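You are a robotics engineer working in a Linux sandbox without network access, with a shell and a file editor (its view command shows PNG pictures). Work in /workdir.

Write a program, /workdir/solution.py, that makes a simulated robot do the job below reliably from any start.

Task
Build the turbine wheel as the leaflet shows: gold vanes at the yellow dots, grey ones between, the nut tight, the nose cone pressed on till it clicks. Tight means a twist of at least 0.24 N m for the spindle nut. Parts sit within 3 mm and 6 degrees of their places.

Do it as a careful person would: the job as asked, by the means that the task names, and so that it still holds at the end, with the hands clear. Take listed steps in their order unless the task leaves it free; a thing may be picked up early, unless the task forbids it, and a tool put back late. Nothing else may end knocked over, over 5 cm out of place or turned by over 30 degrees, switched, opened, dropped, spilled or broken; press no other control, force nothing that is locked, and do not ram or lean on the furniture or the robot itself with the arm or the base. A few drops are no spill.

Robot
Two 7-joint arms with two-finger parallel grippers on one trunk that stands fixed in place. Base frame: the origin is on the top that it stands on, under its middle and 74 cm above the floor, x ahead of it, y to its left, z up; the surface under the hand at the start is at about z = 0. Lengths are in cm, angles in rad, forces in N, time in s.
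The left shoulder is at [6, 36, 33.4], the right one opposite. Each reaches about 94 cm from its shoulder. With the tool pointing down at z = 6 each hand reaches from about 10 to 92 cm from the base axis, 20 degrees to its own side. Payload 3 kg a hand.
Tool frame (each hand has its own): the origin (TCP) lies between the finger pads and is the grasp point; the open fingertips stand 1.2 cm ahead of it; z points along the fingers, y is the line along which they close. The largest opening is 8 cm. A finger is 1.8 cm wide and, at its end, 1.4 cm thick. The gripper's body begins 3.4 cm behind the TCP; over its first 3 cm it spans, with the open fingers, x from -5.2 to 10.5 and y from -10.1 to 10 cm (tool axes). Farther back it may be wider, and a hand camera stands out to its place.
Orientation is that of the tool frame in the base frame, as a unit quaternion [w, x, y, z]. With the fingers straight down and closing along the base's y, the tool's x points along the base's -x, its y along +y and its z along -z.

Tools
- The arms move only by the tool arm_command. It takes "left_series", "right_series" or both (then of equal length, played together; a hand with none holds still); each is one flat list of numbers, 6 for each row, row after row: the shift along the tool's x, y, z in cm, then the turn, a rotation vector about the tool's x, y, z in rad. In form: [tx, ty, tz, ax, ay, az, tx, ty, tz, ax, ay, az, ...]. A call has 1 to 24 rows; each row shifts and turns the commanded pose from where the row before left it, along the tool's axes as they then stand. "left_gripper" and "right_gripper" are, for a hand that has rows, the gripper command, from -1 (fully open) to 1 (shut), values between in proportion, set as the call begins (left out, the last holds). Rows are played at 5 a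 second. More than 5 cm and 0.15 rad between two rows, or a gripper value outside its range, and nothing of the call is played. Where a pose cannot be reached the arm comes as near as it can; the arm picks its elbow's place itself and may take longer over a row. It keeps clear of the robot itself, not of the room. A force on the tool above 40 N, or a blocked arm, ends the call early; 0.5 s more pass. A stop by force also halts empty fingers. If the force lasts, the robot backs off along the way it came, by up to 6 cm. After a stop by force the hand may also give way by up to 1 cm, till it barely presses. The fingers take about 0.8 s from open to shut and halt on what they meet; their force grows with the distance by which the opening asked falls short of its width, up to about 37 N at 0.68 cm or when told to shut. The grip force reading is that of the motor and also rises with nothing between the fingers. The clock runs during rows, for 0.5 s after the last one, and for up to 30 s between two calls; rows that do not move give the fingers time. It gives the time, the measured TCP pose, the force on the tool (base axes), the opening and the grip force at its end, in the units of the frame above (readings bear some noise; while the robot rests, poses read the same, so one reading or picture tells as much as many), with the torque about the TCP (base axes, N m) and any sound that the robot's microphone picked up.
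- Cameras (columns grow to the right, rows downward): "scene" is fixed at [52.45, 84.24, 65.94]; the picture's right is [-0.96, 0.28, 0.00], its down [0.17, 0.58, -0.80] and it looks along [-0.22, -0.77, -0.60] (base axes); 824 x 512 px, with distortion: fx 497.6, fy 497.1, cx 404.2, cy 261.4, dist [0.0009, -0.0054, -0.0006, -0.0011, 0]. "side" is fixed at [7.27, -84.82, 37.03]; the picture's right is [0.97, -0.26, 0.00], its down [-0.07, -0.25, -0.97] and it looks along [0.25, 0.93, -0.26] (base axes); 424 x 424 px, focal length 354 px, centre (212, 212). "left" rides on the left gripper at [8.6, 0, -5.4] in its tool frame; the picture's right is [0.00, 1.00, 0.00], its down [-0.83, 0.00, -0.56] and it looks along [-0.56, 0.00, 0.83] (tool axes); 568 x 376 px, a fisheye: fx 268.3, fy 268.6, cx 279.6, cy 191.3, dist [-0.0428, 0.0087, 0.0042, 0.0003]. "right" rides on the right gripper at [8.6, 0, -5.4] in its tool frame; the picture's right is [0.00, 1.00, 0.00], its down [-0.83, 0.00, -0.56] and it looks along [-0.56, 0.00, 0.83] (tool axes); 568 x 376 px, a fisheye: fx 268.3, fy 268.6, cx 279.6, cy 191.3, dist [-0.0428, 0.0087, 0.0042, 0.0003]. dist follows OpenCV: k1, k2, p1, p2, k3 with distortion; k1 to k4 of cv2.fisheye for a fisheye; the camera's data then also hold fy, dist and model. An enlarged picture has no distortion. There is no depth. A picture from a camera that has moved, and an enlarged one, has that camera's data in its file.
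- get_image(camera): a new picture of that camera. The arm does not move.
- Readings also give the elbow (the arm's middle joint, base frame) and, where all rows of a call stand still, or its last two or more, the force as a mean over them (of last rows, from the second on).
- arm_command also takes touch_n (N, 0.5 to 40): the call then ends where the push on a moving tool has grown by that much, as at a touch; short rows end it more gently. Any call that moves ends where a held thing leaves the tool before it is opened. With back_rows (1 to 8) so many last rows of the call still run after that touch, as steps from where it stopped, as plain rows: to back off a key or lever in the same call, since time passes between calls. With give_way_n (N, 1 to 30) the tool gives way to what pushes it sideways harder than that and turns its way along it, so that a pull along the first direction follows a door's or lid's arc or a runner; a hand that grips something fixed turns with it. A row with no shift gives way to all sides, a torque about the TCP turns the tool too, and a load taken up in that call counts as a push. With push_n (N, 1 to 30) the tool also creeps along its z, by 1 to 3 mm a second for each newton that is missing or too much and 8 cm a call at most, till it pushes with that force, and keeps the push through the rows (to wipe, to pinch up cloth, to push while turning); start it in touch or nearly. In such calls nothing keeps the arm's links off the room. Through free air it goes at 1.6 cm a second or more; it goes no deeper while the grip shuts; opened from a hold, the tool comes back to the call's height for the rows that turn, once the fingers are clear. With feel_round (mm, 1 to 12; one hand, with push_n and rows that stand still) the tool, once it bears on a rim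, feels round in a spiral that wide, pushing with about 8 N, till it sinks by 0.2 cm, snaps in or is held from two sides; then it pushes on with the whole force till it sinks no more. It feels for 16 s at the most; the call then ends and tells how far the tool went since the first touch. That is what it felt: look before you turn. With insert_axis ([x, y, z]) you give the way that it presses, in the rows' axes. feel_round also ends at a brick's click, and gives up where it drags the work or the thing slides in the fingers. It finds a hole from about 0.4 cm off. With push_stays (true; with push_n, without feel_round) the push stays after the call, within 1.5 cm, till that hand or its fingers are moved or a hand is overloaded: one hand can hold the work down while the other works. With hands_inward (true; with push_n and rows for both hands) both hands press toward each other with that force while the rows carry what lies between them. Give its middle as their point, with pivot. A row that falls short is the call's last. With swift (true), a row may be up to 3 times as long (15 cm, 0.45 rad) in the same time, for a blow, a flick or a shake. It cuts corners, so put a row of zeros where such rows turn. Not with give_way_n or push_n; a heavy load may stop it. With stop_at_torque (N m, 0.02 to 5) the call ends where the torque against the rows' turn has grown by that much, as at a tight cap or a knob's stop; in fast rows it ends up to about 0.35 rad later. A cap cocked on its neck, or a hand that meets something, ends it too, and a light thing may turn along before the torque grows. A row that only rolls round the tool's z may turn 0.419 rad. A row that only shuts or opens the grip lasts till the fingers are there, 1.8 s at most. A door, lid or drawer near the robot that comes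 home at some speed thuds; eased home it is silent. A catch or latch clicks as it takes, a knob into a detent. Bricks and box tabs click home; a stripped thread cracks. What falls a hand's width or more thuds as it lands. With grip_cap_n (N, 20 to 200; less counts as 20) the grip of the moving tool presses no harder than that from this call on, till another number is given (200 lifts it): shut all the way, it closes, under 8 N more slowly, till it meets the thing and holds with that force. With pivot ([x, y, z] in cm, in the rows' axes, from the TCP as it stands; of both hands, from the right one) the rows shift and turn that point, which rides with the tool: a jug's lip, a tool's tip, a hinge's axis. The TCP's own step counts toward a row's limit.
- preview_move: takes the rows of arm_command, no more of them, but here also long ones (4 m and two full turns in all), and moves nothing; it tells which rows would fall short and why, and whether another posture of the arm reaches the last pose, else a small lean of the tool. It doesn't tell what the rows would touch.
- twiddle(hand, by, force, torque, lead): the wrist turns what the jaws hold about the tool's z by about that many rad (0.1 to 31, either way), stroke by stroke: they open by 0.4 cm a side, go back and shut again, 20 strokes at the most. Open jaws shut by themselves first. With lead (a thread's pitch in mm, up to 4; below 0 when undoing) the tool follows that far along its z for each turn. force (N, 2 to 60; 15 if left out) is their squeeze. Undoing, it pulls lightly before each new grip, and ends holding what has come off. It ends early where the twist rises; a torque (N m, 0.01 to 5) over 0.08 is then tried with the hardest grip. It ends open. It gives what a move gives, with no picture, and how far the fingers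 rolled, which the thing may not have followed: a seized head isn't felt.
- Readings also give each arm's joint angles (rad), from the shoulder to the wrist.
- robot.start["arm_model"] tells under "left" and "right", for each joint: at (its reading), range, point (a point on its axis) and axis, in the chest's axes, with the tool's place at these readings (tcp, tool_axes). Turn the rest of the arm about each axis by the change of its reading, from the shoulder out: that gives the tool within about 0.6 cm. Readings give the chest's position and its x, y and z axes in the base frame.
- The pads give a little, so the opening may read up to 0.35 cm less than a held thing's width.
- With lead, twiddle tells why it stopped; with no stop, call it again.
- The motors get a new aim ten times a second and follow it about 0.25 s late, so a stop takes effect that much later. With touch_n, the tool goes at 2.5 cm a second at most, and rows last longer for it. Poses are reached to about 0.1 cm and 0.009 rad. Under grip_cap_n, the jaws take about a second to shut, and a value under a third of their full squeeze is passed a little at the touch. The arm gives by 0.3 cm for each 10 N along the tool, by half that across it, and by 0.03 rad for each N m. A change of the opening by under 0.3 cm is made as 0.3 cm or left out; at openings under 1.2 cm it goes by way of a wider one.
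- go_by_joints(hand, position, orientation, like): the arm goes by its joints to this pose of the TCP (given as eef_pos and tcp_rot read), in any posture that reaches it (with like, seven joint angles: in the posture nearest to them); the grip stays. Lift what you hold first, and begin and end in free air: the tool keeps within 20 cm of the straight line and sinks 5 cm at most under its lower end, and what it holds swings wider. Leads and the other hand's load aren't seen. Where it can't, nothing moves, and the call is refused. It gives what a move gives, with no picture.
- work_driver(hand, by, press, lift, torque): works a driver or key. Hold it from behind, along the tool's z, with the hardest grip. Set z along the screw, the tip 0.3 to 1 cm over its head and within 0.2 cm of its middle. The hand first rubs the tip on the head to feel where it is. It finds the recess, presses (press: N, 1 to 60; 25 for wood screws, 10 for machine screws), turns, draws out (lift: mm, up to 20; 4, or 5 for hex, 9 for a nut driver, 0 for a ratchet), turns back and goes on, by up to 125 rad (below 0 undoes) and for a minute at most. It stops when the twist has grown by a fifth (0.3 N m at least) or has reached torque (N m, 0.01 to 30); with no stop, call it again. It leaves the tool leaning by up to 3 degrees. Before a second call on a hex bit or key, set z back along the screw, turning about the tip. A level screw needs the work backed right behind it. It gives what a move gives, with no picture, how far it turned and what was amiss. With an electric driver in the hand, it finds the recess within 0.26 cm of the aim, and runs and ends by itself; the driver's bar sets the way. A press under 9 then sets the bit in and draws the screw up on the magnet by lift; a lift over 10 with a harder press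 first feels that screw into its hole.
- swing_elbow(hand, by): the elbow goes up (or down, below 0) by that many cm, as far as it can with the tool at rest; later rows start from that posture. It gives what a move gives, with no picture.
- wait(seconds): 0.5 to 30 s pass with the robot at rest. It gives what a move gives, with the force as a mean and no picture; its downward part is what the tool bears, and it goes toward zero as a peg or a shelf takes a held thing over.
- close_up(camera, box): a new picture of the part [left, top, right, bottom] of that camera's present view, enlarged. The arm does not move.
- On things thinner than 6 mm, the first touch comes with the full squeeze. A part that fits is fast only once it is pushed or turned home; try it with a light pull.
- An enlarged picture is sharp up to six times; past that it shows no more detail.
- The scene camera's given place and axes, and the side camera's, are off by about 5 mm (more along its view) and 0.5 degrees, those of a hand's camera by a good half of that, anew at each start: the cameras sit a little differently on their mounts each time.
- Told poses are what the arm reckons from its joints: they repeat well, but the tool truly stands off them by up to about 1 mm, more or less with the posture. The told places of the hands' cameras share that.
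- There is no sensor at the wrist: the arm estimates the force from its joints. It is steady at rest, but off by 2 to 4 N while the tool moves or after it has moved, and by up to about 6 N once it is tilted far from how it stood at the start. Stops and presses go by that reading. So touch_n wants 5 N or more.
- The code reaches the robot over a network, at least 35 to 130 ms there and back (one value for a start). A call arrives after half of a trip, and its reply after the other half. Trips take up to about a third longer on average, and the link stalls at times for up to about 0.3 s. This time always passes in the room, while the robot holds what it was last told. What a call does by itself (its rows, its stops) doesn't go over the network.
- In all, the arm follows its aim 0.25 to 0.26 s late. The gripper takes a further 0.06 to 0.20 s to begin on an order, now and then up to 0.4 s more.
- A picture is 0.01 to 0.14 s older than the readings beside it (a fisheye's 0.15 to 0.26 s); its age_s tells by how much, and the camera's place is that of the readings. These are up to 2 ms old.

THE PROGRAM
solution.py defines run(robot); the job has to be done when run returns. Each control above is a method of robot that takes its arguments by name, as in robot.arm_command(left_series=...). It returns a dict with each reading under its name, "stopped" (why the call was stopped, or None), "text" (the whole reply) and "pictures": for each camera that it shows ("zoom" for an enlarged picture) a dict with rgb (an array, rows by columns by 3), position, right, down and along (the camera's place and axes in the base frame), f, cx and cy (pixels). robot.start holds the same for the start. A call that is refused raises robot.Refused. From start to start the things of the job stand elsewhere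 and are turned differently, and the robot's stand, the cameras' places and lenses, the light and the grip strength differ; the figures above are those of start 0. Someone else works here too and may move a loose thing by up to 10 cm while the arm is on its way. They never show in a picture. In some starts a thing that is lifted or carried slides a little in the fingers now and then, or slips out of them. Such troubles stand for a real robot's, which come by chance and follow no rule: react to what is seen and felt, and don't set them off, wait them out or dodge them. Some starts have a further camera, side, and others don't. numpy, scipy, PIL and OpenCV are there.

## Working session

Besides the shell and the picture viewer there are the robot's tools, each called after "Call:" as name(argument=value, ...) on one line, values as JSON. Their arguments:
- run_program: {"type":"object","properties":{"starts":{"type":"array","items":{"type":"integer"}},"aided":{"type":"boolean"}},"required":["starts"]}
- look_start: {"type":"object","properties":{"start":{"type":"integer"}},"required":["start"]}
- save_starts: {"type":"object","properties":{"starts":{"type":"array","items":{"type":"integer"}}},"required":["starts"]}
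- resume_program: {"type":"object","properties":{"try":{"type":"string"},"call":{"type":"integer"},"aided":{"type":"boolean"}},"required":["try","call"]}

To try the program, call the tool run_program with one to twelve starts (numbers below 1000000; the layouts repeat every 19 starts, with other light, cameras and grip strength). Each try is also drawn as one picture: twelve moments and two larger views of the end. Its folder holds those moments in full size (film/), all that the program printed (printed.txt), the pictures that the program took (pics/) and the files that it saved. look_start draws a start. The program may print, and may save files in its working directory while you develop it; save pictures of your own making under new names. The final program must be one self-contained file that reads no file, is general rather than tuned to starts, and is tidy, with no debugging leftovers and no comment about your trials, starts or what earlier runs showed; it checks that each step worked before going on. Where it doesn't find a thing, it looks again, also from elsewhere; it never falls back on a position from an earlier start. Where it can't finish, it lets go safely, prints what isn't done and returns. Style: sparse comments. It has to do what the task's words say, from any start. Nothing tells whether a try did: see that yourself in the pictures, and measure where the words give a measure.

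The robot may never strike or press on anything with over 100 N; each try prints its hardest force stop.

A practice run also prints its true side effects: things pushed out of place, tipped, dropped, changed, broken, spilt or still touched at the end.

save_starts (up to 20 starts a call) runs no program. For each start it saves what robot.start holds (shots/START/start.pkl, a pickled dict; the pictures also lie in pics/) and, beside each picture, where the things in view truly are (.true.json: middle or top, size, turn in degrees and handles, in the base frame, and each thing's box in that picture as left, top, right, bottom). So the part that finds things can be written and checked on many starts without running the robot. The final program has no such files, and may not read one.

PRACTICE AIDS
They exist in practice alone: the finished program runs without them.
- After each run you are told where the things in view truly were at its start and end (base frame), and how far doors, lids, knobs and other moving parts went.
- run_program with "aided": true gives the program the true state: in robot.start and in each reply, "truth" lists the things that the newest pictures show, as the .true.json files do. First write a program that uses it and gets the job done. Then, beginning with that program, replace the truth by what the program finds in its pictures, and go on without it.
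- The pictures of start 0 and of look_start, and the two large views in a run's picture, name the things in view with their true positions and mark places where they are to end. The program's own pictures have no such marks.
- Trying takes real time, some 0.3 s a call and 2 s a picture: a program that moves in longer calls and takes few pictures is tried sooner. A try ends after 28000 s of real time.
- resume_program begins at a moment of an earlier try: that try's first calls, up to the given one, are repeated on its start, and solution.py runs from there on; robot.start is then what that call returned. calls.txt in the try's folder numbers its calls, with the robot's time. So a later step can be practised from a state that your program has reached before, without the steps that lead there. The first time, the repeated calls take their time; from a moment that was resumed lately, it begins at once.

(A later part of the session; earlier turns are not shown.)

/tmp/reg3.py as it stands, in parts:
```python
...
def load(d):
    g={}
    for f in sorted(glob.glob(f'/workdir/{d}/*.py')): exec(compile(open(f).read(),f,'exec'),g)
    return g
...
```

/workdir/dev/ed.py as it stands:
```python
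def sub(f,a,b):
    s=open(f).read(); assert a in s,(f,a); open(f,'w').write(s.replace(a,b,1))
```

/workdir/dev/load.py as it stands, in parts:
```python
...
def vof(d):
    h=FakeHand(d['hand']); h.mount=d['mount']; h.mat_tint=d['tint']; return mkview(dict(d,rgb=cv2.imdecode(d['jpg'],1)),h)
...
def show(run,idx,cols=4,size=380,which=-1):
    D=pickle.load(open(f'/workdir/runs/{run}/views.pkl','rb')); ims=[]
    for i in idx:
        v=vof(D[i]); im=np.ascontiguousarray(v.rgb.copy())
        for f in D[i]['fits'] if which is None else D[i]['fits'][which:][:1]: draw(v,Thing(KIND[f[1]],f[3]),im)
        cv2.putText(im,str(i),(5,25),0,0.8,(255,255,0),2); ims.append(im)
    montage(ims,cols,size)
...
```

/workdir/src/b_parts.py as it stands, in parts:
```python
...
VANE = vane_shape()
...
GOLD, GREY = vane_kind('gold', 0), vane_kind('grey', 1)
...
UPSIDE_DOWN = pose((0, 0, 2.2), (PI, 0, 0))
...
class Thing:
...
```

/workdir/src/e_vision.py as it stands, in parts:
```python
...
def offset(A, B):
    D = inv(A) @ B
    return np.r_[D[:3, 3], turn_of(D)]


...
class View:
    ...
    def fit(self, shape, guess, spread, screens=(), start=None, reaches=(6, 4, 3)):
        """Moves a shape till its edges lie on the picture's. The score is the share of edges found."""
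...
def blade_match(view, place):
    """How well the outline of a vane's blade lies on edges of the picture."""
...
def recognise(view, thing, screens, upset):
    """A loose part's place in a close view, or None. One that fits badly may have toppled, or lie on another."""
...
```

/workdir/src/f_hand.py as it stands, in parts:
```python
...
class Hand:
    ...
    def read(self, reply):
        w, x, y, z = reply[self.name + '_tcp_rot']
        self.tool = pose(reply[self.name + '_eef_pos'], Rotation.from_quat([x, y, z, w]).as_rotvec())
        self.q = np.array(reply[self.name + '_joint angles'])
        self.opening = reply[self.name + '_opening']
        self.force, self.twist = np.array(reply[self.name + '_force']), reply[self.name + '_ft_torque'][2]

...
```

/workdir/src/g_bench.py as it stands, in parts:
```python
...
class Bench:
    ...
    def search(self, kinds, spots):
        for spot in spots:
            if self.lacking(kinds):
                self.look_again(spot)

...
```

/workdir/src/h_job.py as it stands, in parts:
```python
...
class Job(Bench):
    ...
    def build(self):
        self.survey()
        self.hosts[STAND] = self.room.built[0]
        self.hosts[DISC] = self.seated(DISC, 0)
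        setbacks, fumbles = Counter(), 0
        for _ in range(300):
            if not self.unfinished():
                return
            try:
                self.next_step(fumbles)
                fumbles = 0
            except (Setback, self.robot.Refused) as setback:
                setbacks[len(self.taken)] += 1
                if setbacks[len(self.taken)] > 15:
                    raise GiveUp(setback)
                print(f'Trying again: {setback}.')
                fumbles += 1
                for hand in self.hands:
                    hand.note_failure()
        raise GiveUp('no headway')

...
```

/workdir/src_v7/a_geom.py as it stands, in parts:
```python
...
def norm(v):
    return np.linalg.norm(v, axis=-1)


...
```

```bash
cd /workdir; python3 -c "
exec(open('dev/load.py').read())
show('056_start108',list(range(117,133)),cols=4,size=330)
"; grep -n "==\|SETBACK" runs/056_start108/trace.txt | sed -n '95,150p' | cut -c1-170
```

```text
764:== fetch ['gold vane'] cpu 117
765:== take [('gold vane', 'right', array([29.722, 17.663]), 0.55, 5.5)] cpu 119
787:!! SETBACK the gold vane slipped out of the fingers
793:== make_room [] cpu 124
795:== fetch ['gold vane'] cpu 124
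796:== take [('gold vane', 'right', array([31.626, 17.528]), 0.0, 2.6)] cpu 125
813:!! SETBACK the gold vane slipped out of the fingers
819:== make_room [] cpu 129
821:== take [('gold vane', 'right', array([32.792, 15.628]), 0.3, 5.8)] cpu 139
833:== set_aside ['right'] cpu 139
848:== make_room [] cpu 143
850:== fetch ['gold vane'] cpu 144
851:== take [('gold vane', 'right', array([ 40.011, -21.912]), 0.0, 2.6)] cpu 144
863:== fit_in ['right'] cpu 144
876:== leave_vane ['right'] cpu 144
882:== inspect [] cpu 144
885:== make_room [] cpu 144
887:== fetch ['gold vane'] cpu 144
888:== take [('gold vane', 'right', array([10.906, 17.858]), 0.0, 2.3)] cpu 145
901:== set_aside ['right'] cpu 145
917:== make_room [] cpu 151
919:== fetch ['gold vane'] cpu 151
920:== take [('gold vane', 'right', array([ 39.989, -22.111]), 0.0, 2.6)] cpu 151
932:== fit_in ['right'] cpu 151
950:== leave_vane ['right'] cpu 152
956:== inspect [] cpu 152
959:== make_room [] cpu 152
961:== fetch ['gold vane'] cpu 152
962:== take [('gold vane', 'left', array([ 14.348, -15.849]), 0.0, 5.5)] cpu 153
978:== set_aside ['left'] cpu 153
990:== make_room [] cpu 156
992:== fetch ['gold vane'] cpu 156
993:== take [('gold vane', 'left', array([ 40.222, -22.065]), 0.0, 2.6)] cpu 156
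1005:== fit_in ['left'] cpu 156
1018:== leave_vane ['left'] cpu 157
1024:== inspect [] cpu 157
1027:== make_room [] cpu 157
1029:== fetch ['grey vane'] cpu 157
1030:== take [('grey vane', 'left', array([ 22.535, -11.115]), 0.0, 2.6)] cpu 157
1043:== fit_in ['left'] cpu 157
1056:== leave_vane ['left'] cpu 158
1062:== inspect [] cpu 158
1065:== make_room [] cpu 158
1067:== fetch ['grey vane'] cpu 158
1068:== take [('grey vane', 'left', array([ 31.102, -19.408]), 0.0, 2.6)] cpu 158
1081:== fit_in ['left'] cpu 159
1084:!! SETBACK stopped (left hand): the held thing left the tool; the commanded pose is now the measured one
1085:!! SETBACK the grey vane slipped out of the fingers
1092:== make_room [] cpu 161
1094:== fetch ['grey vane'] cpu 161
1095:== take [('grey vane', 'right', array([35.791, 23.535]), 0.0, 2.6)] cpu 162
1113:== fit_in ['right'] cpu 163
1125:== leave_vane ['right'] cpu 163
1131:== inspect [] cpu 163
1134:== make_room [] cpu 163
1136:== fetch ['grey vane'] cpu 163
```

View /tmp/m.png

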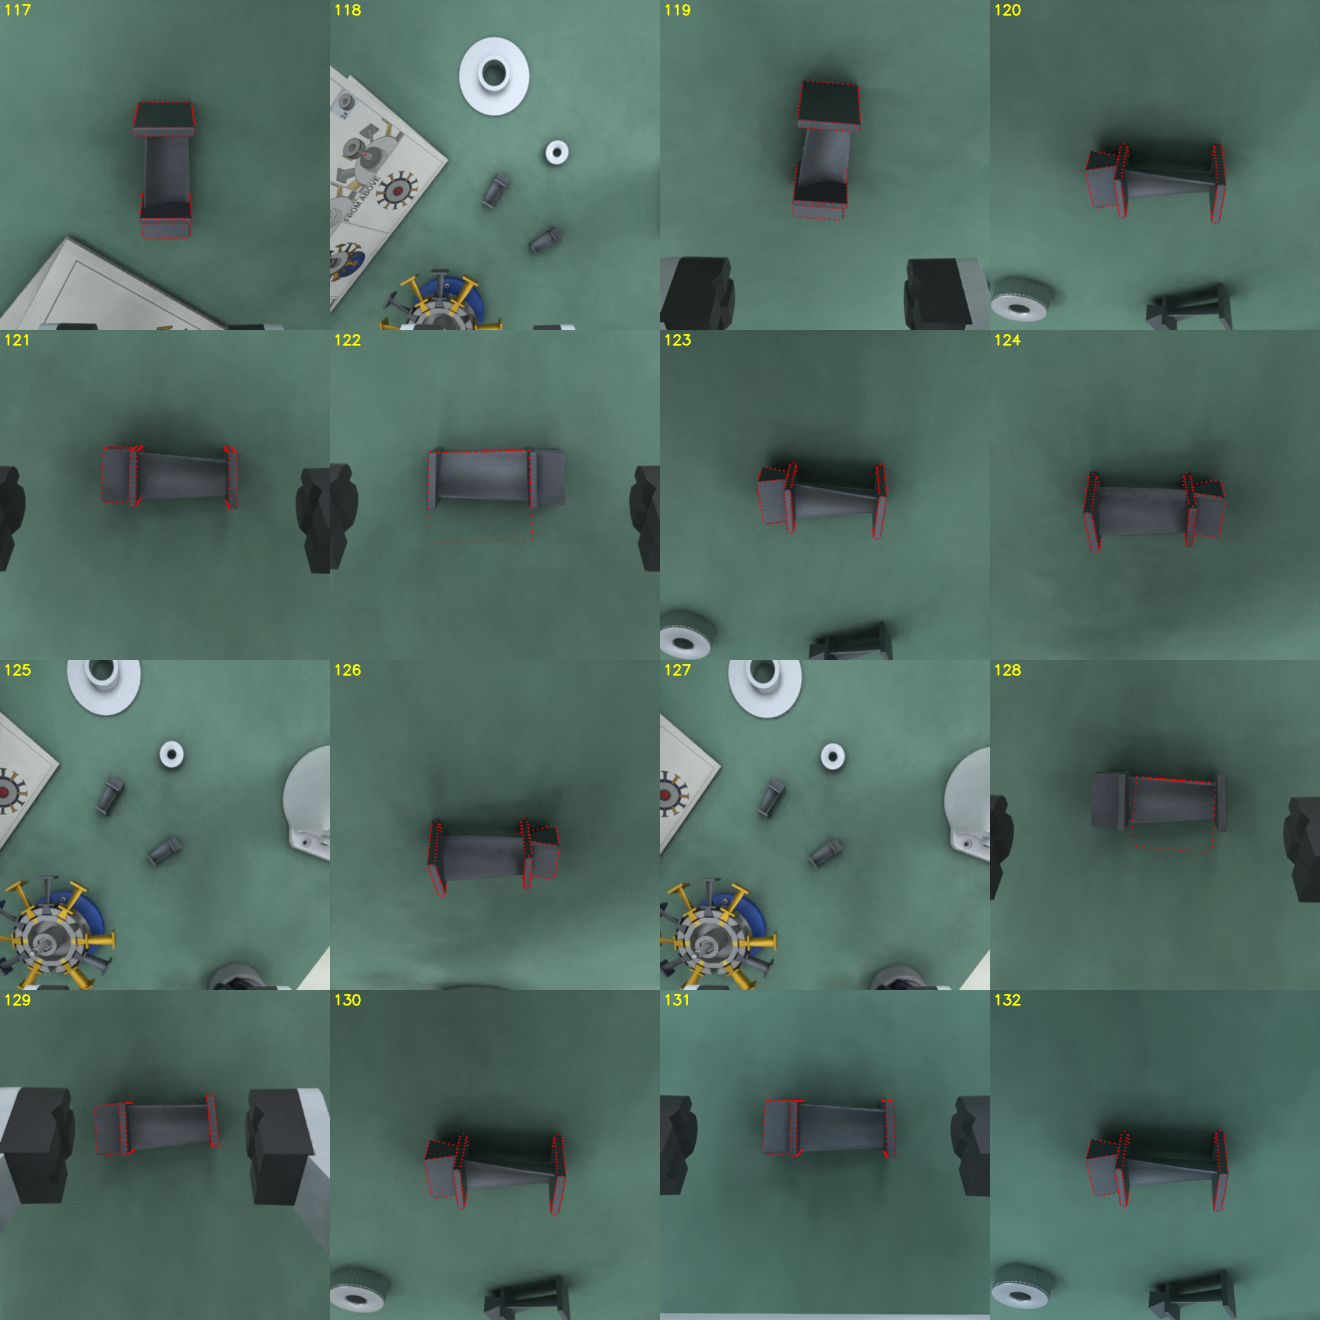

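```bash
cd /workdir; awk '/^== take/ && /24\.[0-9]*, *-1[45]/ {f=1} f' runs/056_start108/trace.txt | grep -v "^ *t=" | head -90 | cut -c1-200; cat src/b_parts.py; sed -n '/^def recognise/,/^def /p' src/e_vision.py
```

```text
== take [('grey vane', 'left', array([ 24.349, -15.268]), 0.0, 2.6)] cpu 269
  go left cost 1.09 q [ 1.173  0.329  0.019  2.32  -0.013  0.492 -0.7  ] park [0]
 view 119 f=795 tool-aim [-0.056  0.013 -0.01   0.002 -0.004 -0.002]
   locate grey vane score 0.34 off [ 0.162 -0.021 -0.015 -0.    -0.001 -0.13 ]
   locate grey vane score 0.34 off [ 0.163 -0.021 -0.015 -0.    -0.001 -0.13 ]
   locate grey vane score 0.26 off [ 0.54   0.696 -0.003 -0.     0.    -0.076]
   locate grey vane score 0.11 off [-1.414 -0.019  0.001 -0.    -0.     0.275]
   locate grey vane score 0.13 off [-1.292  0.613  0.001 -0.    -0.    -0.214]
   locate grey vane score 0.17 off [ 0.605 -0.843  0.     0.     0.     0.368]
   locate grey vane score 0.24 off [-0.694 -0.716  0.007 -0.     0.     0.224]
   locate grey vane score 0.29 off [-1.148  0.106 -0.001  0.001  0.    -0.052]
   locate grey vane score 0.20 off [-0.223  1.164  0.004  0.    -0.    -0.044]
   locate grey vane score 0.17 off [ 0.645 -0.282 -0.    -0.    -0.     0.273]
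   locate grey vane score 0.19 off [ 0.34  -0.106 -0.     0.     0.001 -0.115]
   locate grey vane score 0.14 off [ 0.327 -0.695 -0.    -0.    -0.     0.258]
   locate grey vane score 0.26 off [ 0.221 -0.652 -0.009 -0.    -0.    -0.092]
   locate grey vane score 0.87 off [ 0.228 -0.001 -0.12  -0.006 -0.091 -0.002]
   locate grey vane score 0.19 off [ 0.114 -0.001 -0.896 -0.008 -0.082 -0.003]
   locate grey vane score 0.13 off [-1.687 -0.     0.183 -0.002  0.28  -0.021]
   locate grey vane score 0.13 off [ 0.425  0.    -0.518 -0.001  0.059 -0.001]
   locate grey vane score 0.13 off [ 1.058 -0.001  0.545  0.002 -0.211  0.008]
   locate grey vane score 0.24 off [-1.119  0.004  0.687  0.011  0.35   0.014]
   locate grey vane score 0.48 off [-1.039  0.009  0.    -0.005 -0.093 -0.045]
   locate grey vane score 0.18 off [-1.231 -0.002  0.729 -0.004 -0.081 -0.011]
   locate grey vane score 0.22 off [0.28  0.001 0.278 0.002 0.309 0.006]
   locate grey vane score 0.16 off [ 0.39   0.001  0.335 -0.002 -0.062  0.002]
   locate grey vane score 0.20 off [-0.248  0.002  0.841  0.017  0.337 -0.009]
   locate grey vane score 0.84 off [-0.416  0.007 -0.069  0.013  0.431 -0.002]
   locate grey vane score 0.24 off [ 0.     0.487 -0.332  0.059 -0.01  -0.015]
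   locate grey vane score 0.15 off [ 0.003  0.381  0.432  0.279  0.029 -0.001]
   locate grey vane score 0.23 off [-0.001 -0.059 -0.211 -0.355 -0.005 -0.017]
   locate grey vane score 0.33 off [-0.003  0.735  0.147  0.101 -0.008 -0.026]
   locate grey vane score 0.17 off [0.002 0.077 0.097 0.349 0.02  0.028]
   locate grey vane score 0.16 off [ 0.005 -0.542 -0.425 -0.239 -0.037 -0.023]
   locate grey vane score 0.24 off [ 0.    -0.356  0.325  0.06   0.011  0.015]
   locate grey vane score 0.16 off [ 0.006  0.807 -0.258  0.289 -0.037 -0.029]
   locate grey vane score 0.30 off [ 0.008 -0.352 -0.089 -0.403  0.016 -0.102]
   locate grey vane score 0.33 off [-0.003 -0.528 -0.168  0.102  0.007  0.028]
   locate grey vane score 0.17 off [ 0.003  0.715  0.016  0.353 -0.017 -0.029]
   locate grey vane score 0.17 off [ 0.005 -0.019  0.388 -0.246  0.045  0.023]
   locate grey vane score 0.25 off [-0.002  0.219 -0.52  -0.065 -0.005  0.011]
   locate grey vane score 0.15 off [-0.    -0.352 -0.699 -0.306 -0.007  0.003]
   locate grey vane score 0.36 off [ 0.003 -0.004 -0.032  0.358  0.019  0.032]
   locate grey vane score 0.34 off [-0.    -0.506 -0.248 -0.065  0.02   0.022]
   locate grey vane score 0.18 off [-0.003 -1.132  0.284 -0.29  -0.023 -0.029]
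   locate grey vane score 0.25 off [ 0.001  0.237  0.884  0.37   0.018 -0.01 ]
   locate grey vane score 0.27 off [-0.001  0.045  0.437 -0.166 -0.003 -0.005]
   locate grey vane score 0.15 off [ 0.001 -0.262  0.789 -0.29   0.007 -0.003]
   locate grey vane score 0.35 off [-0.002  0.515  0.066  0.356 -0.041  0.014]
   locate grey vane score 0.31 off [-0.004  0.412  0.216 -0.06  -0.019  0.012]
   locate grey vane score 0.16 off [-0.003  0.246 -0.686 -0.413  0.009  0.024]
   locate grey vane score 0.26 off [-0.     0.415 -0.448  0.356  0.001  0.008]
   locate grey vane score 0.53 off [-0.821  0.176 -0.786 -0.009  0.021 -0.068]
   locate grey vane score 0.87 off [-0.001 -0.002  0.    -0.001  0.    -0.   ]
!! SETBACK the grey vane needs another grip
== make_room [] cpu 277
## state 1621.4
== take [('grey vane', 'left', array([ 24.301, -15.117]), 0.3, 5.55)] cpu 277
  go left cost 0.88 q [ 1.19   0.363  0.012  2.325 -0.746  0.317  1.475] park [0]
 view 120 f=596 tool-aim [-0.03  -0.111 -0.004  0.     0.003  0.003]
   locate grey vane score 0.65 off [-0.039  0.01   0.042  0.001 -0.003 -0.003]
   locate grey vane score 0.39 off [-0.072  0.023  0.024 -0.    -0.001 -0.002]
   locate grey vane score 0.24 off [ 0.134  0.006  0.011 -0.     0.    -0.269]
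   locate grey vane score 0.19 off [-0.672 -0.685  0.002 -0.    -0.    -0.022]
   locate grey vane score 0.20 off [-1.194  0.174  0.001 -0.     0.    -0.152]
   locate grey vane score 0.17 off [-1.147 -0.279  0.003 -0.    -0.    -0.042]
   locate grey vane score 0.17 off [-1.054 -0.325 -0.002 -0.    -0.     0.157]
   locate grey vane score 0.38 off [-1.174  0.108  0.022  0.     0.    -0.018]
   locate grey vane score 0.14 off [-0.975  0.773 -0.001 -0.    -0.    -0.162]
   locate grey vane score 0.16 off [-0.286  1.067  0.003 -0.     0.    -0.08 ]
   locate grey vane score 0.16 off [ 0.537  1.403  0.002  0.     0.    -0.163]
   locate grey vane score 0.15 off [-0.075  0.152  0.002  0.    -0.    -0.024]
   locate grey vane score 0.21 off [-0.087 -0.794  0.004  0.    -0.     0.175]
   locate grey vane score 0.65 off [-0.045 -0.006 -0.071  0.006  0.003 -0.001]
   locate grey vane score 0.20 off [ 0.184  0.002 -0.231  0.005 -0.116 -0.001]
   locate grey vane score 0.21 off [-0.482  0.001  0.693  0.001 -0.155  0.009]
   locate grey vane score 0.18 off [-1.295  0.001 -0.332  0.005 -0.112  0.006]
   locate grey vane score 0.19 off [-1.144  0.001  0.37  -0.009 -0.103 -0.008]
   locate grey vane score 0.18 off [-1.126 -0.004  0.551  0.006  0.141  0.001]
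   locate grey vane score 0.39 off [-1.127 -0.004  0.048  0.008 -0.033 -0.039]
   locate grey vane score 0.15 off [-0.893 -0.003 -1.047 -0.004 -0.091  0.015]
   locate grey vane score 0.16 off [-0.168 -0.002 -0.531  0.006  0.121  0.006]
   locate grey vane score 0.19 off [ 0.974 -0.001  0.314  0.008 -0.148  0.006]
   locate grey vane score 0.18 off [-0.008 -0.001 -0.119  0.016  0.094  0.019]
   locate grey vane score 0.21 off [-0.496 -0.003 -0.265  0.004  0.196  0.021]
   locate grey vane score 0.16 off [ 0.002  1.241 -0.038  0.132  0.016 -0.   ]
   locate grey vane score 0.07 off [-0.01  -1.405  0.171 -0.227 -0.014  0.015]
   locate grey vane score 0.13 off [ 0.001 -0.438 -1.436 -0.186  0.001 -0.015]
   locate grey vane score 0.14 off [-0.001  0.465 -1.34   0.024  0.    -0.029]
   locate grey vane score 0.07 off [-0.002 -0.882 -0.948  0.075 -0.01  -0.   ]


def stand_shape():
    s = Shape(0.25)
    s.tube(0, 6.49, 0, 1.04)
    s.tube(0, 1.875, 1.04, 3.97)
    s.prism(polygon(1.09, 6), 3.97, 9.28)
    s.tube(0, 0.595, 9.5, 12.45, rims=())
    s.tube(0, 0.4, 12.6, 13.55, rims=())
    for screw in polygon(5.21, 3, PI):
        s.circle(0.168, 1.52, screw)
    return s


def ring_shape(bore, r, height):
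    s = Shape(0.16)
    s.tube(bore, r, 0, height)
    s.circle(bore + 0.1, height)
    s.circle(bore + 0.1, 0)
    return s


def disc_shape():
    s = Shape(0.25)
    s.tube(0, 5.59, 0, 0.3)
    s.tube(1.0, 1.69, 0.3, 4.12, rims=(1,))
    s.loop(polygon(1.13, 6, PI / 6), 4.12)
    s.loop(polygon(3.31, 12, PI / 12), 2.53)
    s.loop(polygon(4.10, 12, PI / 12), 2.53)
    s.tubes.append((3.25, 3.96, 0.3, 2.53))
    s.skin = np.vstack([s.skin, level(polygon(3.3, 24), 2.53)])
    for dot in polygon(3.61, 6):
        s.circle(0.325, 2.53, dot)
    for k in range(12):
        turn = flat(0, 0, 0, (2 * k + 1) * PI / 12)[:2, :2].T
        foot = np.array([[4.095, -0.385], [5.107, -0.99], [5.2, 0], [5.107, 0.99], [4.095, 0.385]]) @ turn
        s.prism(foot, 0.3, 2.39, edges=False)
        s.loop(np.array([[4.192, -0.33], [5.026, -0.826], [5.11, 0], [5.026, 0.826], [4.192, 0.33]]) @ turn, 2.53)
        for i in (1, 3):
            s.line([*foot[i], 0.3], [*foot[i], 2.39])
    return s


def vane_shape():
    s = Shape(0.2)
    s.prism(np.array([[-2.73, -0.636], [-1.515, -0.31], [-1.515, 0.31], [-2.73, 0.636]]), 0.03, 2.17)
    s.prism(rectangle(-1.515, -1.25, -1.145, 1.145), 0.03, 2.17)
    s.prism(np.array([[-1.25, -0.45], [2.44, -0.65], [2.44, 0.65], [-1.25, 0.45]]), 0.2, 2.0, edges=False)
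    s.prism(rectangle(2.44, 2.75, -1.3, 1.3), 0.03, 2.17)
    return s


def cover_shape():
    s = Shape(0.25)
    s.tube(1.78, 5.4, 0, 0.3, rims=(1,))
    s.tube(1.78, 2.4, 0.3, 1.9)
    s.circle(1.78, 1.9)
    return s


def cone_shape():
    s = Shape(0.14)
    s.tube(0, 1.8, 0, 1.2, rims=(0,))
    s.tube(0, 1.8, 1.2, 2.35, rims=(), top=1.49)
    s.tube(0, 1.49, 2.35, 3.45, rims=(), top=0.88)
    s.tube(0, 0.88, 3.45, 4.15, rims=(1,), top=0.28)
    return s


Grip = namedtuple('Grip', 'tool width lay', defaults=[np.eye(4)])
LEANS = (0, 0.3, -0.3, 0.55, -0.5, 0.75, 0.9)


def lowest_tcp(pitch):
    """The height that keeps the fingertips just off the table."""
    return 1.2 * np.cos(pitch) + 0.95 * abs(np.sin(pitch)) + 0.17


def grip(x, y, z, width, yaw=0.0, pitch=0.0):
    """The tool's pose in a part's frame."""
    return Grip(pose((x, y, max(z, lowest_tcp(pitch)))) @ downward(yaw, pitch), width)


class Kind:
    """A kind of part. Its frame has z up along the spindle and the origin on its underside.

    seats are its places in the frame of its host, spins the turns that leave it looking the same,
    grips the holds to build with, spare_grips lists of holds that only serve to move it (the surest
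    list first), and topples the turns by which it may come to rest in other ways.
    """

    def __init__(self, name, colour, shape, host=None, seats=(), grips=(), spare_grips=(), spins=12, turns=(0,),
                 topples=()):
        self.name, self.colour, self.shape, self.host, self.seats = name, colour, shape, host, seats
        self.grips, self.spare_grips, self.turns = grips, spare_grips, turns
        self.spins = [flat(0, 0, 0, 2 * PI * k / spins) for k in range(spins)]
        self.low, self.high = shape.skin.min(0), shape.skin.max(0)
        self.middle = np.array([0, 0, self.high[2] / 2])
        self.radius = norm(shape.skin - self.middle).max()
        self.body = np.random.default_rng(0).uniform(self.low, self.high, (600, 3))
        self.rests = [np.eye(4)] + [self.grounded(topple) for topple in topples]

    def grounded(self, T):
        """The part turned as in T, with its middle over the origin and its lowest point on the table."""
        return pose((*-apply(T, self.middle)[:2], -apply(T, self.shape.skin)[:, 2].min())) @ T


def round_kind(name, colour, shape, host, seat, height, width, **more):
    spare = [grip(0, 0, height, width, pitch=pitch) for pitch in LEANS]
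    return Kind(name, colour, shape, host, [seat], [grip(0, 0, height, width)], [spare], **more)


def vane_kind(colour, first):
    seats = [flat(0, 0, 0, k * PI / 6) @ pose((6.85, 0, 0.3)) for k in range(first, 12, 2)]
    grips = [grip(2.85, 0, 2.0, 2.6, pitch=pitch) for pitch in (0, -0.2, 0.2, 0.35)]
    square = [(2.6, 0, 2.6, 0), (-1.4, 0, 2.3, 0), (0, 0, 5.5, PI / 2)]
    skew = [(x, y * side, width, yaw * side) for side in (1, -1) for x, y, width, yaw in
            [(2.8, 0, 2.6, 0.25), (2.8, 0, 2.5, 0.45), (-1.5, 0, 2.3, 0.3), (0, 0.33, 5.8, PI / 2 + 0.34)]]
    spare = [[grip(x, y, 1.4, width, yaw + turn, pitch)
              for (x, y, width, yaw), turn, pitch in product(holds, (0, PI), LEANS)]
             for holds in (square, skew + [(-2.9, 0, 1.3, 0)])]
    spare[1] += [grip(3.1, 0, 2.5, 2.6, pitch=pitch) for pitch in (0, -0.2, 0.2)]
    return Kind(colour + ' vane', colour, VANE, DISC, seats, grips, spare, spins=1, turns=(0, PI),
                topples=[pose(turn=(0, -0.04, 0)) @ pose(turn=(PI / 2, 0, 0)), ON_EDGE, inv(ON_EDGE)])


ON_EDGE = pose(turn=(0, PI / 2, 0))
VANE = vane_shape()
STAND = Kind('stand', 'blue', stand_shape(), turns=np.arange(12) * PI / 18)
SLEEVE = round_kind('sleeve', 'gold', ring_shape(1.145, 1.885, 1.6), STAND, flat(0, 0, 4.0), 1.6, 3.8,
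                    topples=[ON_EDGE])
DISC = round_kind('disc', 'grey', disc_shape(), STAND, flat(0, 0, 5.6, PI / 6), 4.2, 3.4,
                  spins=6, turns=np.arange(8) * PI / 24)
GOLD, GREY = vane_kind('gold', 0), vane_kind('grey', 1)
COVER = round_kind('cover plate', 'grey', cover_shape(), DISC, flat(0, 0, 2.53), 1.8, 4.8)
WASHER = round_kind('washer', 'grey', ring_shape(0.64, 2.2, 0.9), STAND, flat(0, 0, 10.0), 1.35, 4.4, topples=[ON_EDGE])
NUT = round_kind('nut', 'grey', ring_shape(0.63, 1.78, 1.42), STAND, flat(0, 0, 10.9), 1.35, 3.6, topples=[ON_EDGE])
CONE = round_kind('nose cone', 'red', cone_shape(), STAND, flat(0, 0, 12.4), 1.35, 3.6,
                  topples=[pose(turn=(0, PI / 2 + 0.2, 0))])
ORDER = (SLEEVE, DISC, GOLD, GREY, COVER, WASHER, NUT, CONE)

SPINDLE_TIP, PITCH_MM, TIGHT = 13.6, 1.75, 0.24
# The palm keeps the TCP above LOWEST_ON_SPINDLE. The thread and the cone's catch hold their parts up at LET_GO.
LOWEST_ON_SPINDLE, LET_GO = 10.5, {WASHER: 10.15, NUT: 12.0, CONE: 12.65}
# A vane hangs outward in its slot till the cover is clamped on it.
DROOP = pose((-1.25, 0, 0)) @ pose(turn=(0, 0.09, 0)) @ pose((1.25, 0, 0))
# Only the camber of its blade tells a vane from one that is upside down.
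UPSIDE_DOWN = pose((0, 0, 2.2), (PI, 0, 0))
BLADE = np.array([[[x, y, 1.1 + z] for y, z in section] for x, section in (
    (-0.9, [(-0.5, 0.83), (-0.39, 0.96), (0.02, 0.82), (0.41, 0.41), (0.5, -0.04), (0.39, -0.64), (0.09, -1.06)]),
    (2.1, [(-0.79, 0.67), (-0.6, 0.79), (0.01, 0.68), (0.43, 0.26), (0.54, -0.2), (0.57, -0.6), (0.48, -0.93)]))])


class Thing:
    def __init__(self, kind, place):
        self.kind, self.place = kind, place

    @property
    def middle(self):
        return apply(self.place, self.kind.middle)

    @property
    def skin(self):
        return apply(self.place, self.kind.shape.skin)

    @property
    def upright(self):
        return tilt_of(self.place) < 0.5

    @property
    def on_end(self):
        return self.kind.shape is VANE and abs(self.place[2, 0]) > 0.7

    @property
    def aloft(self):
        return self.middle[2] > 4

    def spare_grips(self):
        """For a fallen part: the holds by which a tilt of the hand can right it, then those that only move it."""
        if self.upright:
            return self.kind.spare_grips
        kind, up, tumbles, shifts = self.kind, self.place[2, :3], [], []
        lengthwise, upper_plate = kind.shape is VANE and not self.on_end, (3.0 if up[0] > 0 else -2.0) * self.on_end
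        axle = self.place[:3, :3] @ ((1, 0, 0) if lengthwise or up[2] < -0.8 else np.cross(up, (0, 0, 1)))
        x, y, z = apply(self.place, (upper_plate, 0, min(kind.middle[2], 1.1)))
        frame = inv(self.place) @ flat(x, y, 0, np.arctan2(axle[1], axle[0]))
        holds = [(0, PI / 2)] + ([(2.8, 0), (-1.4, 0), (-2.5, 0)] if lengthwise else [(0, 0)] if self.on_end else [])
        for (ahead, yaw), turn, pitch in product(holds, (0, PI), LEANS):
            tool = frame @ grip(ahead, 0, z, 0, yaw + turn, pitch).tool
            skin = apply(inv(tool), kind.shape.skin)
            width = np.ptp(skin[np.hypot(skin[:, 0], skin[:, 2]) < 1.7, 1])
            shifts.append(Grip(tool, width, turned(self.place)))
            for after in (-0.45, 0.9):
                lay = downward(0, after) @ inv(tool)
                if not ahead and abs(after - pitch) > 1.15 and lay[2, 2] > up[2] + 0.5:
                    tumbles.append(Grip(tool, width, turned(lay)))
        return [tumbles, shifts]
def recognise(view, thing, screens, upset):
    """A loose part's place in a close view, or None. One that fits badly may have toppled, or lie on another."""
    kind = thing.kind

    def near(place, doubt, moves=NEARBY):
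        about = inv(place) @ pose(apply(place, kind.middle))
        spread = lying(place) if moves is NEARBY else ASKEW
        fit = view.locate(kind.shape, place, about @ moves @ inv(about), spread, screens)
        return fit._replace(score=fit.score - max(doubt, 0.08 * (tilt_of(fit.place) > 0.5)))

    fit = near(thing.place, 0)
    if fit.score < 0.68:
        lies = [flat(*thing.middle[:2], 0, yaw_of(thing.place) + turn) @ rest for rest in kind.rests for turn in ROUND]
        rival = max((near(lie, 0.08) for lie in lies), key=lambda f: f.score)
        perched = [near(place, 0.16, PERCHES) for place in (thing.place, rival.place)]
        fit = max(fit, rival, *perched, key=lambda f: f.score)
    if fit.score < 0.5:
        return None
    flipped = fit.place @ UPSIDE_DOWN
    if upset and kind.shape is VANE and blade_match(view, flipped) > blade_match(view, fit.place) + 0.15:
        return flipped
    return fit.place


def overlap(a, b):
```

```bash
cd /workdir; awk '/^== take/ && /24\.[0-9]*, *-1[45]/ {f=1} f' runs/056_start108/trace.txt | grep -v "^ *t=" | python3 -c "
import sys,re
best=[]
n=0
for l in sys.stdin:
    l=l.rstrip()
    if 'locate' in l or ' fit ' in l:
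        best.append(l); continue
    if best:
        print('     first',best[0].strip()[:100]); 
        b=sorted(best,key=lambda s:-float(re.search(r'score ([\d.]+)',s)[1]))[:3]
        for x in b: print('     top  ',x.strip()[:100],best.index(x))
        best=[]
    if l.startswith('##') or 'make_room' in l: continue
    print(l[:150]); n+=1
    if n>75: break
"
python3 -c "
exec(open('dev/load.py').read())
D=pickle.load(open('/workdir/runs/056_start108/views.pkl','rb'))
for i in range(119,135):
    v=vof(D[i])
    if not D[i]['fits']: continue
    f=max(D[i]['fits'],key=lambda f:f[4] if len(f)>4 else 0)
    P=f[3]
    print(i,[x for x in f if not isinstance(x,np.ndarray)],P[2,:3],P[:3,3], round(blade_match(v,P),2), round(blade_match(v,P@UPSIDE_DOWN),2))
"; sed -n '/^def blade_match/,/^def /p' src/e_vision.py
```

```text
== take [('grey vane', 'left', array([ 24.349, -15.268]), 0.0, 2.6)] cpu 269
  go left cost 1.09 q [ 1.173  0.329  0.019  2.32  -0.013  0.492 -0.7  ] park [0]
 view 119 f=795 tool-aim [-0.056  0.013 -0.01   0.002 -0.004 -0.002]
     first locate grey vane score 0.34 off [ 0.162 -0.021 -0.015 -0.    -0.001 -0.13 ]
     top   locate grey vane score 0.87 off [ 0.228 -0.001 -0.12  -0.006 -0.091 -0.002] 13
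     top   locate grey vane score 0.87 off [-0.001 -0.002  0.    -0.001  0.    -0.   ] 50
     top   locate grey vane score 0.84 off [-0.416  0.007 -0.069  0.013  0.431 -0.002] 24
!! SETBACK the grey vane needs another grip
== take [('grey vane', 'left', array([ 24.301, -15.117]), 0.3, 5.55)] cpu 277
  go left cost 0.88 q [ 1.19   0.363  0.012  2.325 -0.746  0.317  1.475] park [0]
 view 120 f=596 tool-aim [-0.03  -0.111 -0.004  0.     0.003  0.003]
     first locate grey vane score 0.65 off [-0.039  0.01   0.042  0.001 -0.003 -0.003]
     top   locate grey vane score 0.65 off [-0.039  0.01   0.042  0.001 -0.003 -0.003] 0
     top   locate grey vane score 0.65 off [-0.045 -0.006 -0.071  0.006  0.003 -0.001] 13
     top   locate grey vane score 0.65 off [-0.04   0.039  0.037  0.009 -0.002 -0.001] 49
!! SETBACK the grey vane needs another grip
== take [('grey vane', 'left', array([ 24.219, -15.126]), 0.75, 5.53)] cpu 284
  go left cost 0.60 q [1.04  0.666 0.047 1.741 0.414 1.38  0.45 ] park [0]
 view 121 f=733 tool-aim [-0.004 -0.036 -0.037  0.    -0.003 -0.002]
     first locate grey vane score 0.67 off [ 0.073 -0.024  0.119  0.013 -0.008  0.006]
     top   locate grey vane score 0.70 off [ 0.065 -0.118  0.118  0.014 -0.006  0.003] 49
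     top   locate grey vane score 0.70 off [-0.009 -0.101  0.     0.004  0.002 -0.004] 50
     top   locate grey vane score 0.67 off [ 0.073 -0.024  0.119  0.013 -0.008  0.006] 0
!! SETBACK the grey vane needs another grip
== take [('grey vane', 'left', array([ 24.382, -15.127]), 0.75, 5.53)] cpu 291
  go left cost 1.15 q [ 1.144  0.372  0.146  2.306 -1.723  0.591 -0.725] park [0]
 view 122 f=736 tool-aim [ 0.003  0.063  0.052 -0.002  0.    -0.003]
     first locate grey vane score 0.67 off [-0.007  0.011  0.147 -0.019 -0.005  0.001]
     top   locate grey vane score 0.76 off [ 2.987 -0.088 -0.003 -0.001  0.001  0.091] 50
     top   locate grey vane score 0.74 off [ 0.     0.19   0.083  0.03   0.086 -0.   ] 46
     top   locate grey vane score 0.73 off [ 0.    -0.115 -0.121  0.03  -0.086  0.   ] 40
!! SETBACK the grey vane needs another grip
== take [('grey vane', 'left', array([ 24.376, -14.95 ]), 0.3, 2.6)] cpu 298
  go left cost 1.20 q [ 0.872  0.277  0.341  2.331 -0.766  0.446  1.475] park [4]
 view 123 f=646 tool-aim [-0.048 -0.108 -0.004 -0.002 -0.    -0.002]
     first locate grey vane score 0.19 off [-0.001 -0.73  -0.364 -0.009 -0.003  0.019]
     top   locate grey vane score 0.67 off [-0.004 -0.047  0.028  0.001 -0.002  0.   ] 50
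     top   locate grey vane score 0.66 off [-0.237 -0.011 -0.089  0.005 -0.005 -0.001] 16
     top   locate grey vane score 0.50 off [-0.272 -0.051  0.023  0.    -0.001 -0.014] 4
!! SETBACK the grey vane needs another grip
== take [('grey vane', 'left', array([ 24.197, -15.136]), 0.3, 5.55)] cpu 306
  go left cost 0.83 q [ 0.809  0.487  0.377  2.076  0.039  0.831 -2.425] park [4]
 view 124 f=600 tool-aim [ 0.055  0.032 -0.03  -0.001  0.    -0.003]
     first locate grey vane score 0.57 off [ 0.083  0.     0.112  0.007 -0.008  0.005]
     top   locate grey vane score 0.58 off [ 0.084  0.045  0.096  0.041 -0.002  0.019] 49
     top   locate grey vane score 0.58 off [ 0.013  0.038 -0.044  0.034 -0.001  0.015] 50
     top   locate grey vane score 0.57 off [ 0.083  0.     0.112  0.007 -0.008  0.005] 0
!! SETBACK the grey vane is not where it was
  go left cost 0.42 q [ 1.237 -0.402  0.03   2.49  -0.11   0.685 -2.85 ] park [4]
 view 125 f=459 tool-aim [ 0.056  0.037  0.007 -0.002 -0.002 -0.003]
   detect 125 [('grey vane', 24.5, -15.3, 'FALLEN'), ('nut', 30.7, -28.3), ('grey vane', 36.2, -18.3, 'FALLEN'), ('grey vane', 26.4, 8.2), ('grey vane
== take [('grey vane', 'left', array([ 24.466, -15.28 ]), 0.5, 5.58)] cpu 317
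  go left cost 0.99 q [ 1.138  0.544 -0.005  1.914  0.353  1.107 -2.675] park [4]
 view 126 f=511 tool-aim [ 0.006  0.066  0.007 -0.001  0.001  0.   ]
     first locate grey vane score 0.55 off [ 0.116 -0.014 -0.144  0.027  0.022 -0.004]
     top   locate grey vane score 0.56 off [ 0.011  0.009 -0.041  0.021 -0.002  0.011] 50
     top   locate grey vane score 0.55 off [ 0.116 -0.014 -0.144  0.027  0.022 -0.004] 0
     top   locate grey vane score 0.55 off [ 0.118 -0.014 -0.144  0.026  0.021  0.008] 13
!! SETBACK the grey vane is not where it was
  go left cost 0.44 q [ 1.246 -0.394  0.016  2.484 -0.116  0.684 -2.85 ] park [4]
 view 127 f=459 tool-aim [ 0.05   0.035  0.015 -0.001 -0.002  0.001]
   detect 127 [('grey vane', 24.4, -15.2, 'FALLEN'), ('nut', 30.7, -28.3), ('grey vane', 36.2, -18.2, 'FALLEN'), ('grey vane', 26.3, 8.2), ('grey vane
== take [('grey vane', 'left', array([ 24.437, -15.237]), 0.75, 5.58)] cpu 328
  go left cost 1.34 q [0.754 0.711 0.376 1.738 0.213 1.34  0.575] park [4]
 view 128 f=731 tool-aim [-0.018 -0.07  -0.05   0.004  0.001 -0.002]
     first locate grey vane score 0.65 off [ 0.06  -0.019 -0.091  0.02  -0.001  0.003]
     top   locate grey vane score 0.73 off [ 0.013 -0.005 -0.031  0.001  0.018  0.005] 50
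     top   locate grey vane score 0.70 off [-0.    -0.683  0.085 -0.077  0.06  -0.005] 40
     top   locate grey vane score 0.67 off [ 0.     0.208 -0.092 -0.075 -0.06   0.001] 46
!! SETBACK the grey vane needs another grip
== take [('grey vane', 'left', array([ 24.759, -14.725]), 0.9, 2.6)] cpu 335
  go left cost 0.73 q [ 1.182  0.71  -0.156  1.584  0.497  1.694  0.35 ] park [4]
 view 129 f=802 tool-aim [-0.067  0.006 -0.037  0.002 -0.    -0.002]
     first locate grey vane score 0.44 off [ 0.     0.241 -0.459  0.125  0.001  0.001]
     top   locate grey vane score 0.75 off [-0.67  -0.01  -0.125  0.003  0.137  0.026] 22
     top   locate grey vane score 0.73 off [-0.057  0.181 -0.422  0.126  0.016  0.024] 49
     top   locate grey vane score 0.71 off [-0.     0.253  0.059  0.059 -0.     0.001] 37
!! SETBACK the grey vane needs another grip
== take [('grey vane', 'left', array([ 24.399, -15.11 ]), 0.3, 5.6)] cpu 341
  go left cost 1.57 q [ 1.877  0.437 -0.591  2.373 -0.012  0.218  0.95 ] park [4]
 view 130 f=598 tool-aim [-0.051 -0.073 -0.05   0.002 -0.    -0.001]
     first locate grey vane score 0.67 off [-0.09  -0.022  0.083  0.01   0.006  0.024]
     top   locate grey vane score 0.67 off [-0.09  -0.022  0.083  0.01   0.006  0.024] 0
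     top   locate grey vane score 0.67 off [-0.077  0.01  -0.115  0.    -0.009 -0.001] 13
     top   locate grey vane score 0.67 off [-0.092 -0.049  0.094  0.006  0.008  0.026] 49
!! SETBACK the grey vane needs another grip
== take [('grey vane', 'right', array([ 24.258, -15.142]), 0.9, 5.55)] cpu 349
  go right cost 1.33 q [ 0.517  0.126 -0.031  2.731  0.773  1.094  0.25 ] park [0]
 view 131 f=700 tool-aim [-0.029 -0.009 -0.069 -0.004 -0.002 -0.   ]
     first locate grey vane score 0.72 off [ 0.048 -0.018  0.045  0.004 -0.     0.015]
     top   locate grey vane score 0.74 off [ 0.041 -0.092  0.045  0.004  0.     0.015] 49
     top   locate grey vane score 0.74 off [-0.007 -0.069  0.     0.001  0.001  0.   ] 50
     top   locate grey vane score 0.72 off [ 0.048 -0.018  0.045  0.004 -0.     0.015] 0
!! SETBACK the grey vane needs another grip
== take [('grey vane', 'right', array([ 24.346, -15.13 ]), 0.3, 5.58)] cpu 356
  go right cost 2.02 q [ 1.465  0.224 -0.189  2.66   2.42  -0.393 -0.75 ] park [0]
 view 132 f=606 tool-aim [-0.02   0.028 -0.018  0.001 -0.001  0.001]
     first locate grey vane score 0.67 off [-0.025 -0.01   0.067  0.006 -0.008  0.018]
     top   locate grey vane score 0.68 off [-0.028 -0.018  0.074  0.006 -0.006  0.02 ] 49
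     top   locate grey vane score 0.68 off [-0.001  0.012 -0.014  0.005  0.001 -0.001] 50
     top   locate grey vane score 0.67 off [-0.025 -0.01   0.067  0.006 -0.008  0.018] 0
== set_aside ['right'] cpu 365
  go right cost 1.43 q [ 0.304  0.227 -0.018  2.562  0.672  1.166  0.275] park [0]
  REFUSED right go_by_joints it found no way there; nothing moved q [ 1.302  0.227 -0.03   2.651  2.389 -0.421 -0.74 ] to [ 0.591 -0.247  0.12   2.747
  REFUSED right go_by_joints it found no way there; nothing moved q [ 1.302  0.227 -0.03   2.651  2.389 -0.421 -0.74 ] to [ 0.947 -0.01   0.045  2.699
  go right cost 0.95 q [0.322 0.16  0.338 2.689 0.517 1.125 0.25 ] park [0]
  go right cost 0.30 q [ 0.844 -0.519 -0.004  2.424  0.114  1.599  0.3  ] park [0]
 view 133 f=463 tool-aim [-0.012 -0.043 -0.053  0.002  0.001  0.001]
   detect 133 [('grey vane', 19.9, -14.1), ('nut', 30.4, -28.1), ('grey vane', 35.9, -18.1, 'FALLEN'), ('grey vane', 26.0, 7.8), ('washer', 38.8, 0.5,
== fetch ['grey vane'] cpu 371
== take [('grey vane', 'left', array([ 19.892, -14.065]), 0.0, 2.6)] cpu 371
  go left cost 0.84 q [ 1.311  0.266 -0.021  2.427  0.013  0.449 -0.225] park [5]
 view 134 f=799 tool-aim [ 0.053 -0.02   0.01   0.    -0.001  0.001]
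     first locate grey vane score 0.90 off [-0.001 -0.219 -0.006 -0.    -0.    -0.058]
     top   locate grey vane score 0.90 off [-0.001 -0.219 -0.006 -0.    -0.    -0.058] 0
== fit_in ['left'] cpu 371
  go left cost 1.38 q [ 2.244  0.305 -1.099  2.54   0.559  0.529  1.725] park [5]
 view 135 f=728 tool-aim [ 0.036 -0.008  0.01   0.002  0.005 -0.003]
     first fit grey vane score 0.78 off [-0.086 -0.003 -0.018 -0.004  0.006  0.008]
     top   fit disc score 0.80 off [ 0.    -0.074  0.042 -0.002  0.003 -0.014] 2
     top   fit grey vane score 0.78 off [-0.086 -0.003 -0.018 -0.004  0.006  0.008] 0
     top   locate grey vane score 0.78 off [-0.094 -0.003 -0.022 -0.004  0.007  0.008] 1
== leave_vane ['left'] cpu 371
 view 136 f=758 tool-aim [ 0.015  0.006  0.053  0.004  0.002 -0.002]
== inspect [] cpu 371
     first fit disc score 0.76 off [-0.038 -0.071  0.049 -0.001  0.002 -0.009]
     top   locate grey vane score 0.90 off [-0.115  0.002 -0.041  0.001  0.013 -0.   ] 1
     top   fit disc score 0.76 off [-0.038 -0.071  0.049 -0.001  0.002 -0.009] 0
== fetch ['grey vane'] cpu 372
== take [('grey vane', 'left', array([23.412, 77.001]), 0.3, 5.55)] cpu 372
  go left cost 1.31 q [-0.73   0.207 -0.327  2.594  1.192  0.223 -1.65 ] park [5]
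 view 137 f=591 tool-aim [-0.035 -0.021 -0.003  0.001 -0.002 -0.003]
     first locate grey vane score 0.26 off [-0.376 -0.004 -0.687 -0.004 -0.194 -0.   ]
     top   locate grey vane score 0.48 off [-0.    -0.193 -0.891 -0.226  0.    -0.003] 37
     top   locate grey vane score 0.48 off [-0.    -0.084  0.818  0.297 -0.     0.001] 42
     top   locate grey vane score 0.48 off [ 0.    -0.298  0.916 -0.226  0.     0.004] 43
!! SETBACK the grey vane is not where it was
119 ['locate', 'grey vane', np.float64(0.865508388657795)] [0.038 0.999 0.002] [ 23.284 -14.66    1.213] 0.23 0.65
120 ['locate', 'grey vane', np.float64(0.648814076937551)] [ 0.039  0.999 -0.006] [ 23.228 -14.684   1.197] 0.4 0.52
121 ['locate', 'grey vane', np.float64(0.7001414740570976)] [ 0.043  0.999 -0.02 ] [ 23.364 -14.668   1.081] 0.02 0.83
122 ['locate', 'grey vane', np.float64(0.7563177363520861)] [ 0.992 -0.089  0.086] [ 25.575 -15.554   5.706] 0.22 0.01
123 ['locate', 'grey vane', np.float64(0.6681363098708438)] [ 0.039  0.999 -0.006] [ 23.23  -14.708   1.137] 0.37 0.52
124 ['locate', 'grey vane', np.float64(0.5777595702231767)] [ 0.06   0.997 -0.05 ] [ 23.323 -14.655   1.239] 0.61 0.71
126 ['locate', 'grey vane', np.float64(0.5602498611814494)] [ 0.059  0.997 -0.047] [ 23.372 -14.623   1.206] 0.41 0.73
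128 ['locate', 'grey vane', np.float64(0.7291758477603533)] [ 0.997 -0.002  0.078] [ 23.788 -14.178   2.741] 0.22 0.0
129 ['locate', 'grey vane', np.float64(0.7494301952660397)] [0.066 0.998 0.004] [ 23.378 -14.66    1.168] 0.09 0.73
130 ['locate', 'grey vane', np.float64(0.6746952606855385)] [ 0.04   0.999 -0.002] [ 23.26  -14.694   1.224] 0.35 0.45
131 ['locate', 'grey vane', np.float64(0.7433241736518411)] [ 0.054  0.999 -0.005] [ 23.328 -14.675   1.121] 0.05 0.85
132 ['locate', 'grey vane', np.float64(0.6783136212604994)] [ 0.034  0.999 -0.012] [ 23.24  -14.679   1.222] 0.44 0.41
134 ['locate', 'grey vane', np.float64(0.9025766600682305)] [ 0. -0.  1.] [ 20.111 -14.051  -0.007] 0.71 0.16
def blade_match(view, place):
    """How well the outline of a vane's blade lies on edges of the picture."""
    eye, x = apply(inv(place), view.camera[:3, 3]), np.array([1.0, 0, 0])
    sections = np.linspace(*BLADE, 16)
    across = signed_angle(([0, 0, 1.1] - eye) * (1 - x), (sections - eye) * (1 - x), x)
    P = apply(place, np.vstack([sections[np.arange(16), k] for k in (across.argmin(1), across.argmax(1))]))
    scale = view.f / norm(eye)
    target, n, strength = view.edges_near(P, np.tile(place[:3, 0], (len(P), 1)), int(0.25 * scale))
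    miss = ((view.project(P) - target) * n).sum(1) / scale
    return np.mean(strength * np.exp(-0.5 * (miss / 0.06) ** 2))


def recognise(view, thing, screens, upset):
```

```bash
cd /workdir; cp -r src src_v8; python3 - <<'E'
exec(open('dev/ed.py').read())
sub('src/e_vision.py','''    flipped = fit.place @ UPSIDE_DOWN
    if upset and kind.shape is VANE and blade_match(view, flipped) > blade_match(view, fit.place) + 0.15:
        return flipped
    return fit.place
''','''    if not upset or kind.shape is not VANE:
        return fit.place
    place, flipped = fit.place, fit.place @ UPSIDE_DOWN
    if norm(offset(thing.place, flipped)[3:]) < 0.5:
        place, flipped = flipped, place
    return flipped if blade_match(view, flipped) > blade_match(view, place) + 0.15 else place
''')
sub('src/h_job.py','setbacks[len(self.taken)] > 15','setbacks[len(self.taken)] > 24')
E
cat dev/ed.py; diff -r src src_v8; python3 - <<'E'
exec(open('/workdir/dev/load.py').read())
D=pickle.load(open('/workdir/runs/056_start108/views.pkl','rb'))
P0=max(D[119]['fits'],key=lambda f:f[2])[3]@UPSIDE_DOWN
for i in (120,121,122,123,124,126,128,129,130,131,132):
    v=vof(D[i]); P=recognise(v,Thing(GREY,P0),[],True)
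    print(i,None if P is None else offset(P0,P))
E
```

```text
def sub(f,a,b):
    s=open(f).read(); assert a in s,(f,a); open(f,'w').write(s.replace(a,b,1))
diff -r src/e_vision.py src_v8/e_vision.py
258,263c258,261
<     if not upset or kind.shape is not VANE:
<         return fit.place
<     place, flipped = fit.place, fit.place @ UPSIDE_DOWN
<     if norm(offset(thing.place, flipped)[3:]) < 0.5:
<         place, flipped = flipped, place
<     return flipped if blade_match(view, flipped) > blade_match(view, place) + 0.15 else place
---
>     flipped = fit.place @ UPSIDE_DOWN
>     if upset and kind.shape is VANE and blade_match(view, flipped) > blade_match(view, fit.place) + 0.15:
>         return flipped
>     return fit.place
diff -r src/h_job.py src_v8/h_job.py
474c474
<                 if setbacks[len(self.taken)] > 24:
---
>                 if setbacks[len(self.taken)] > 15:Traceback (most recent call last):
  File "<stdin>", line 3, in <module>
ValueError: The truth value of an array with more than one element is ambiguous. Use a.any() or a.all()
```

```bash
cd /workdir; python3 - <<'E'
exec(open('/workdir/dev/load.py').read())
D=pickle.load(open('/workdir/runs/056_start108/views.pkl','rb'))
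P0=max(D[119]['fits'],key=lambda f:f[4])[3]@UPSIDE_DOWN
for i in (120,121,122,123,124,126,128,129,130,131,132):
    v=vof(D[i]); P=recognise(v,Thing(GREY,P0),[],True)
    print(i,None if P is None else offset(P0,P))
E
```

```text
120 [-0.039  0.031  0.041  0.008 -0.003 -0.001]
121 [ 0.017  0.072 -0.077  0.018  0.005 -0.008]
122 [ 0.25  -1.316  0.018  0.087  0.051 -1.532]
123 [-0.061  0.046  0.055  0.009 -0.003 -0.002]
124 None
126 None
128 [ 0.201 -1.51   1.945  2.191 -2.109 -0.023]
129 [ 0.054  0.011 -0.088 -0.007 -0.006 -0.027]
130 [-0.04  -0.002  0.006  0.003 -0.    -0.002]
131 [ 0.005  0.039 -0.047  0.007  0.001 -0.016]
132 [-0.021  0.005  0.029  0.008 -0.006  0.002]
```

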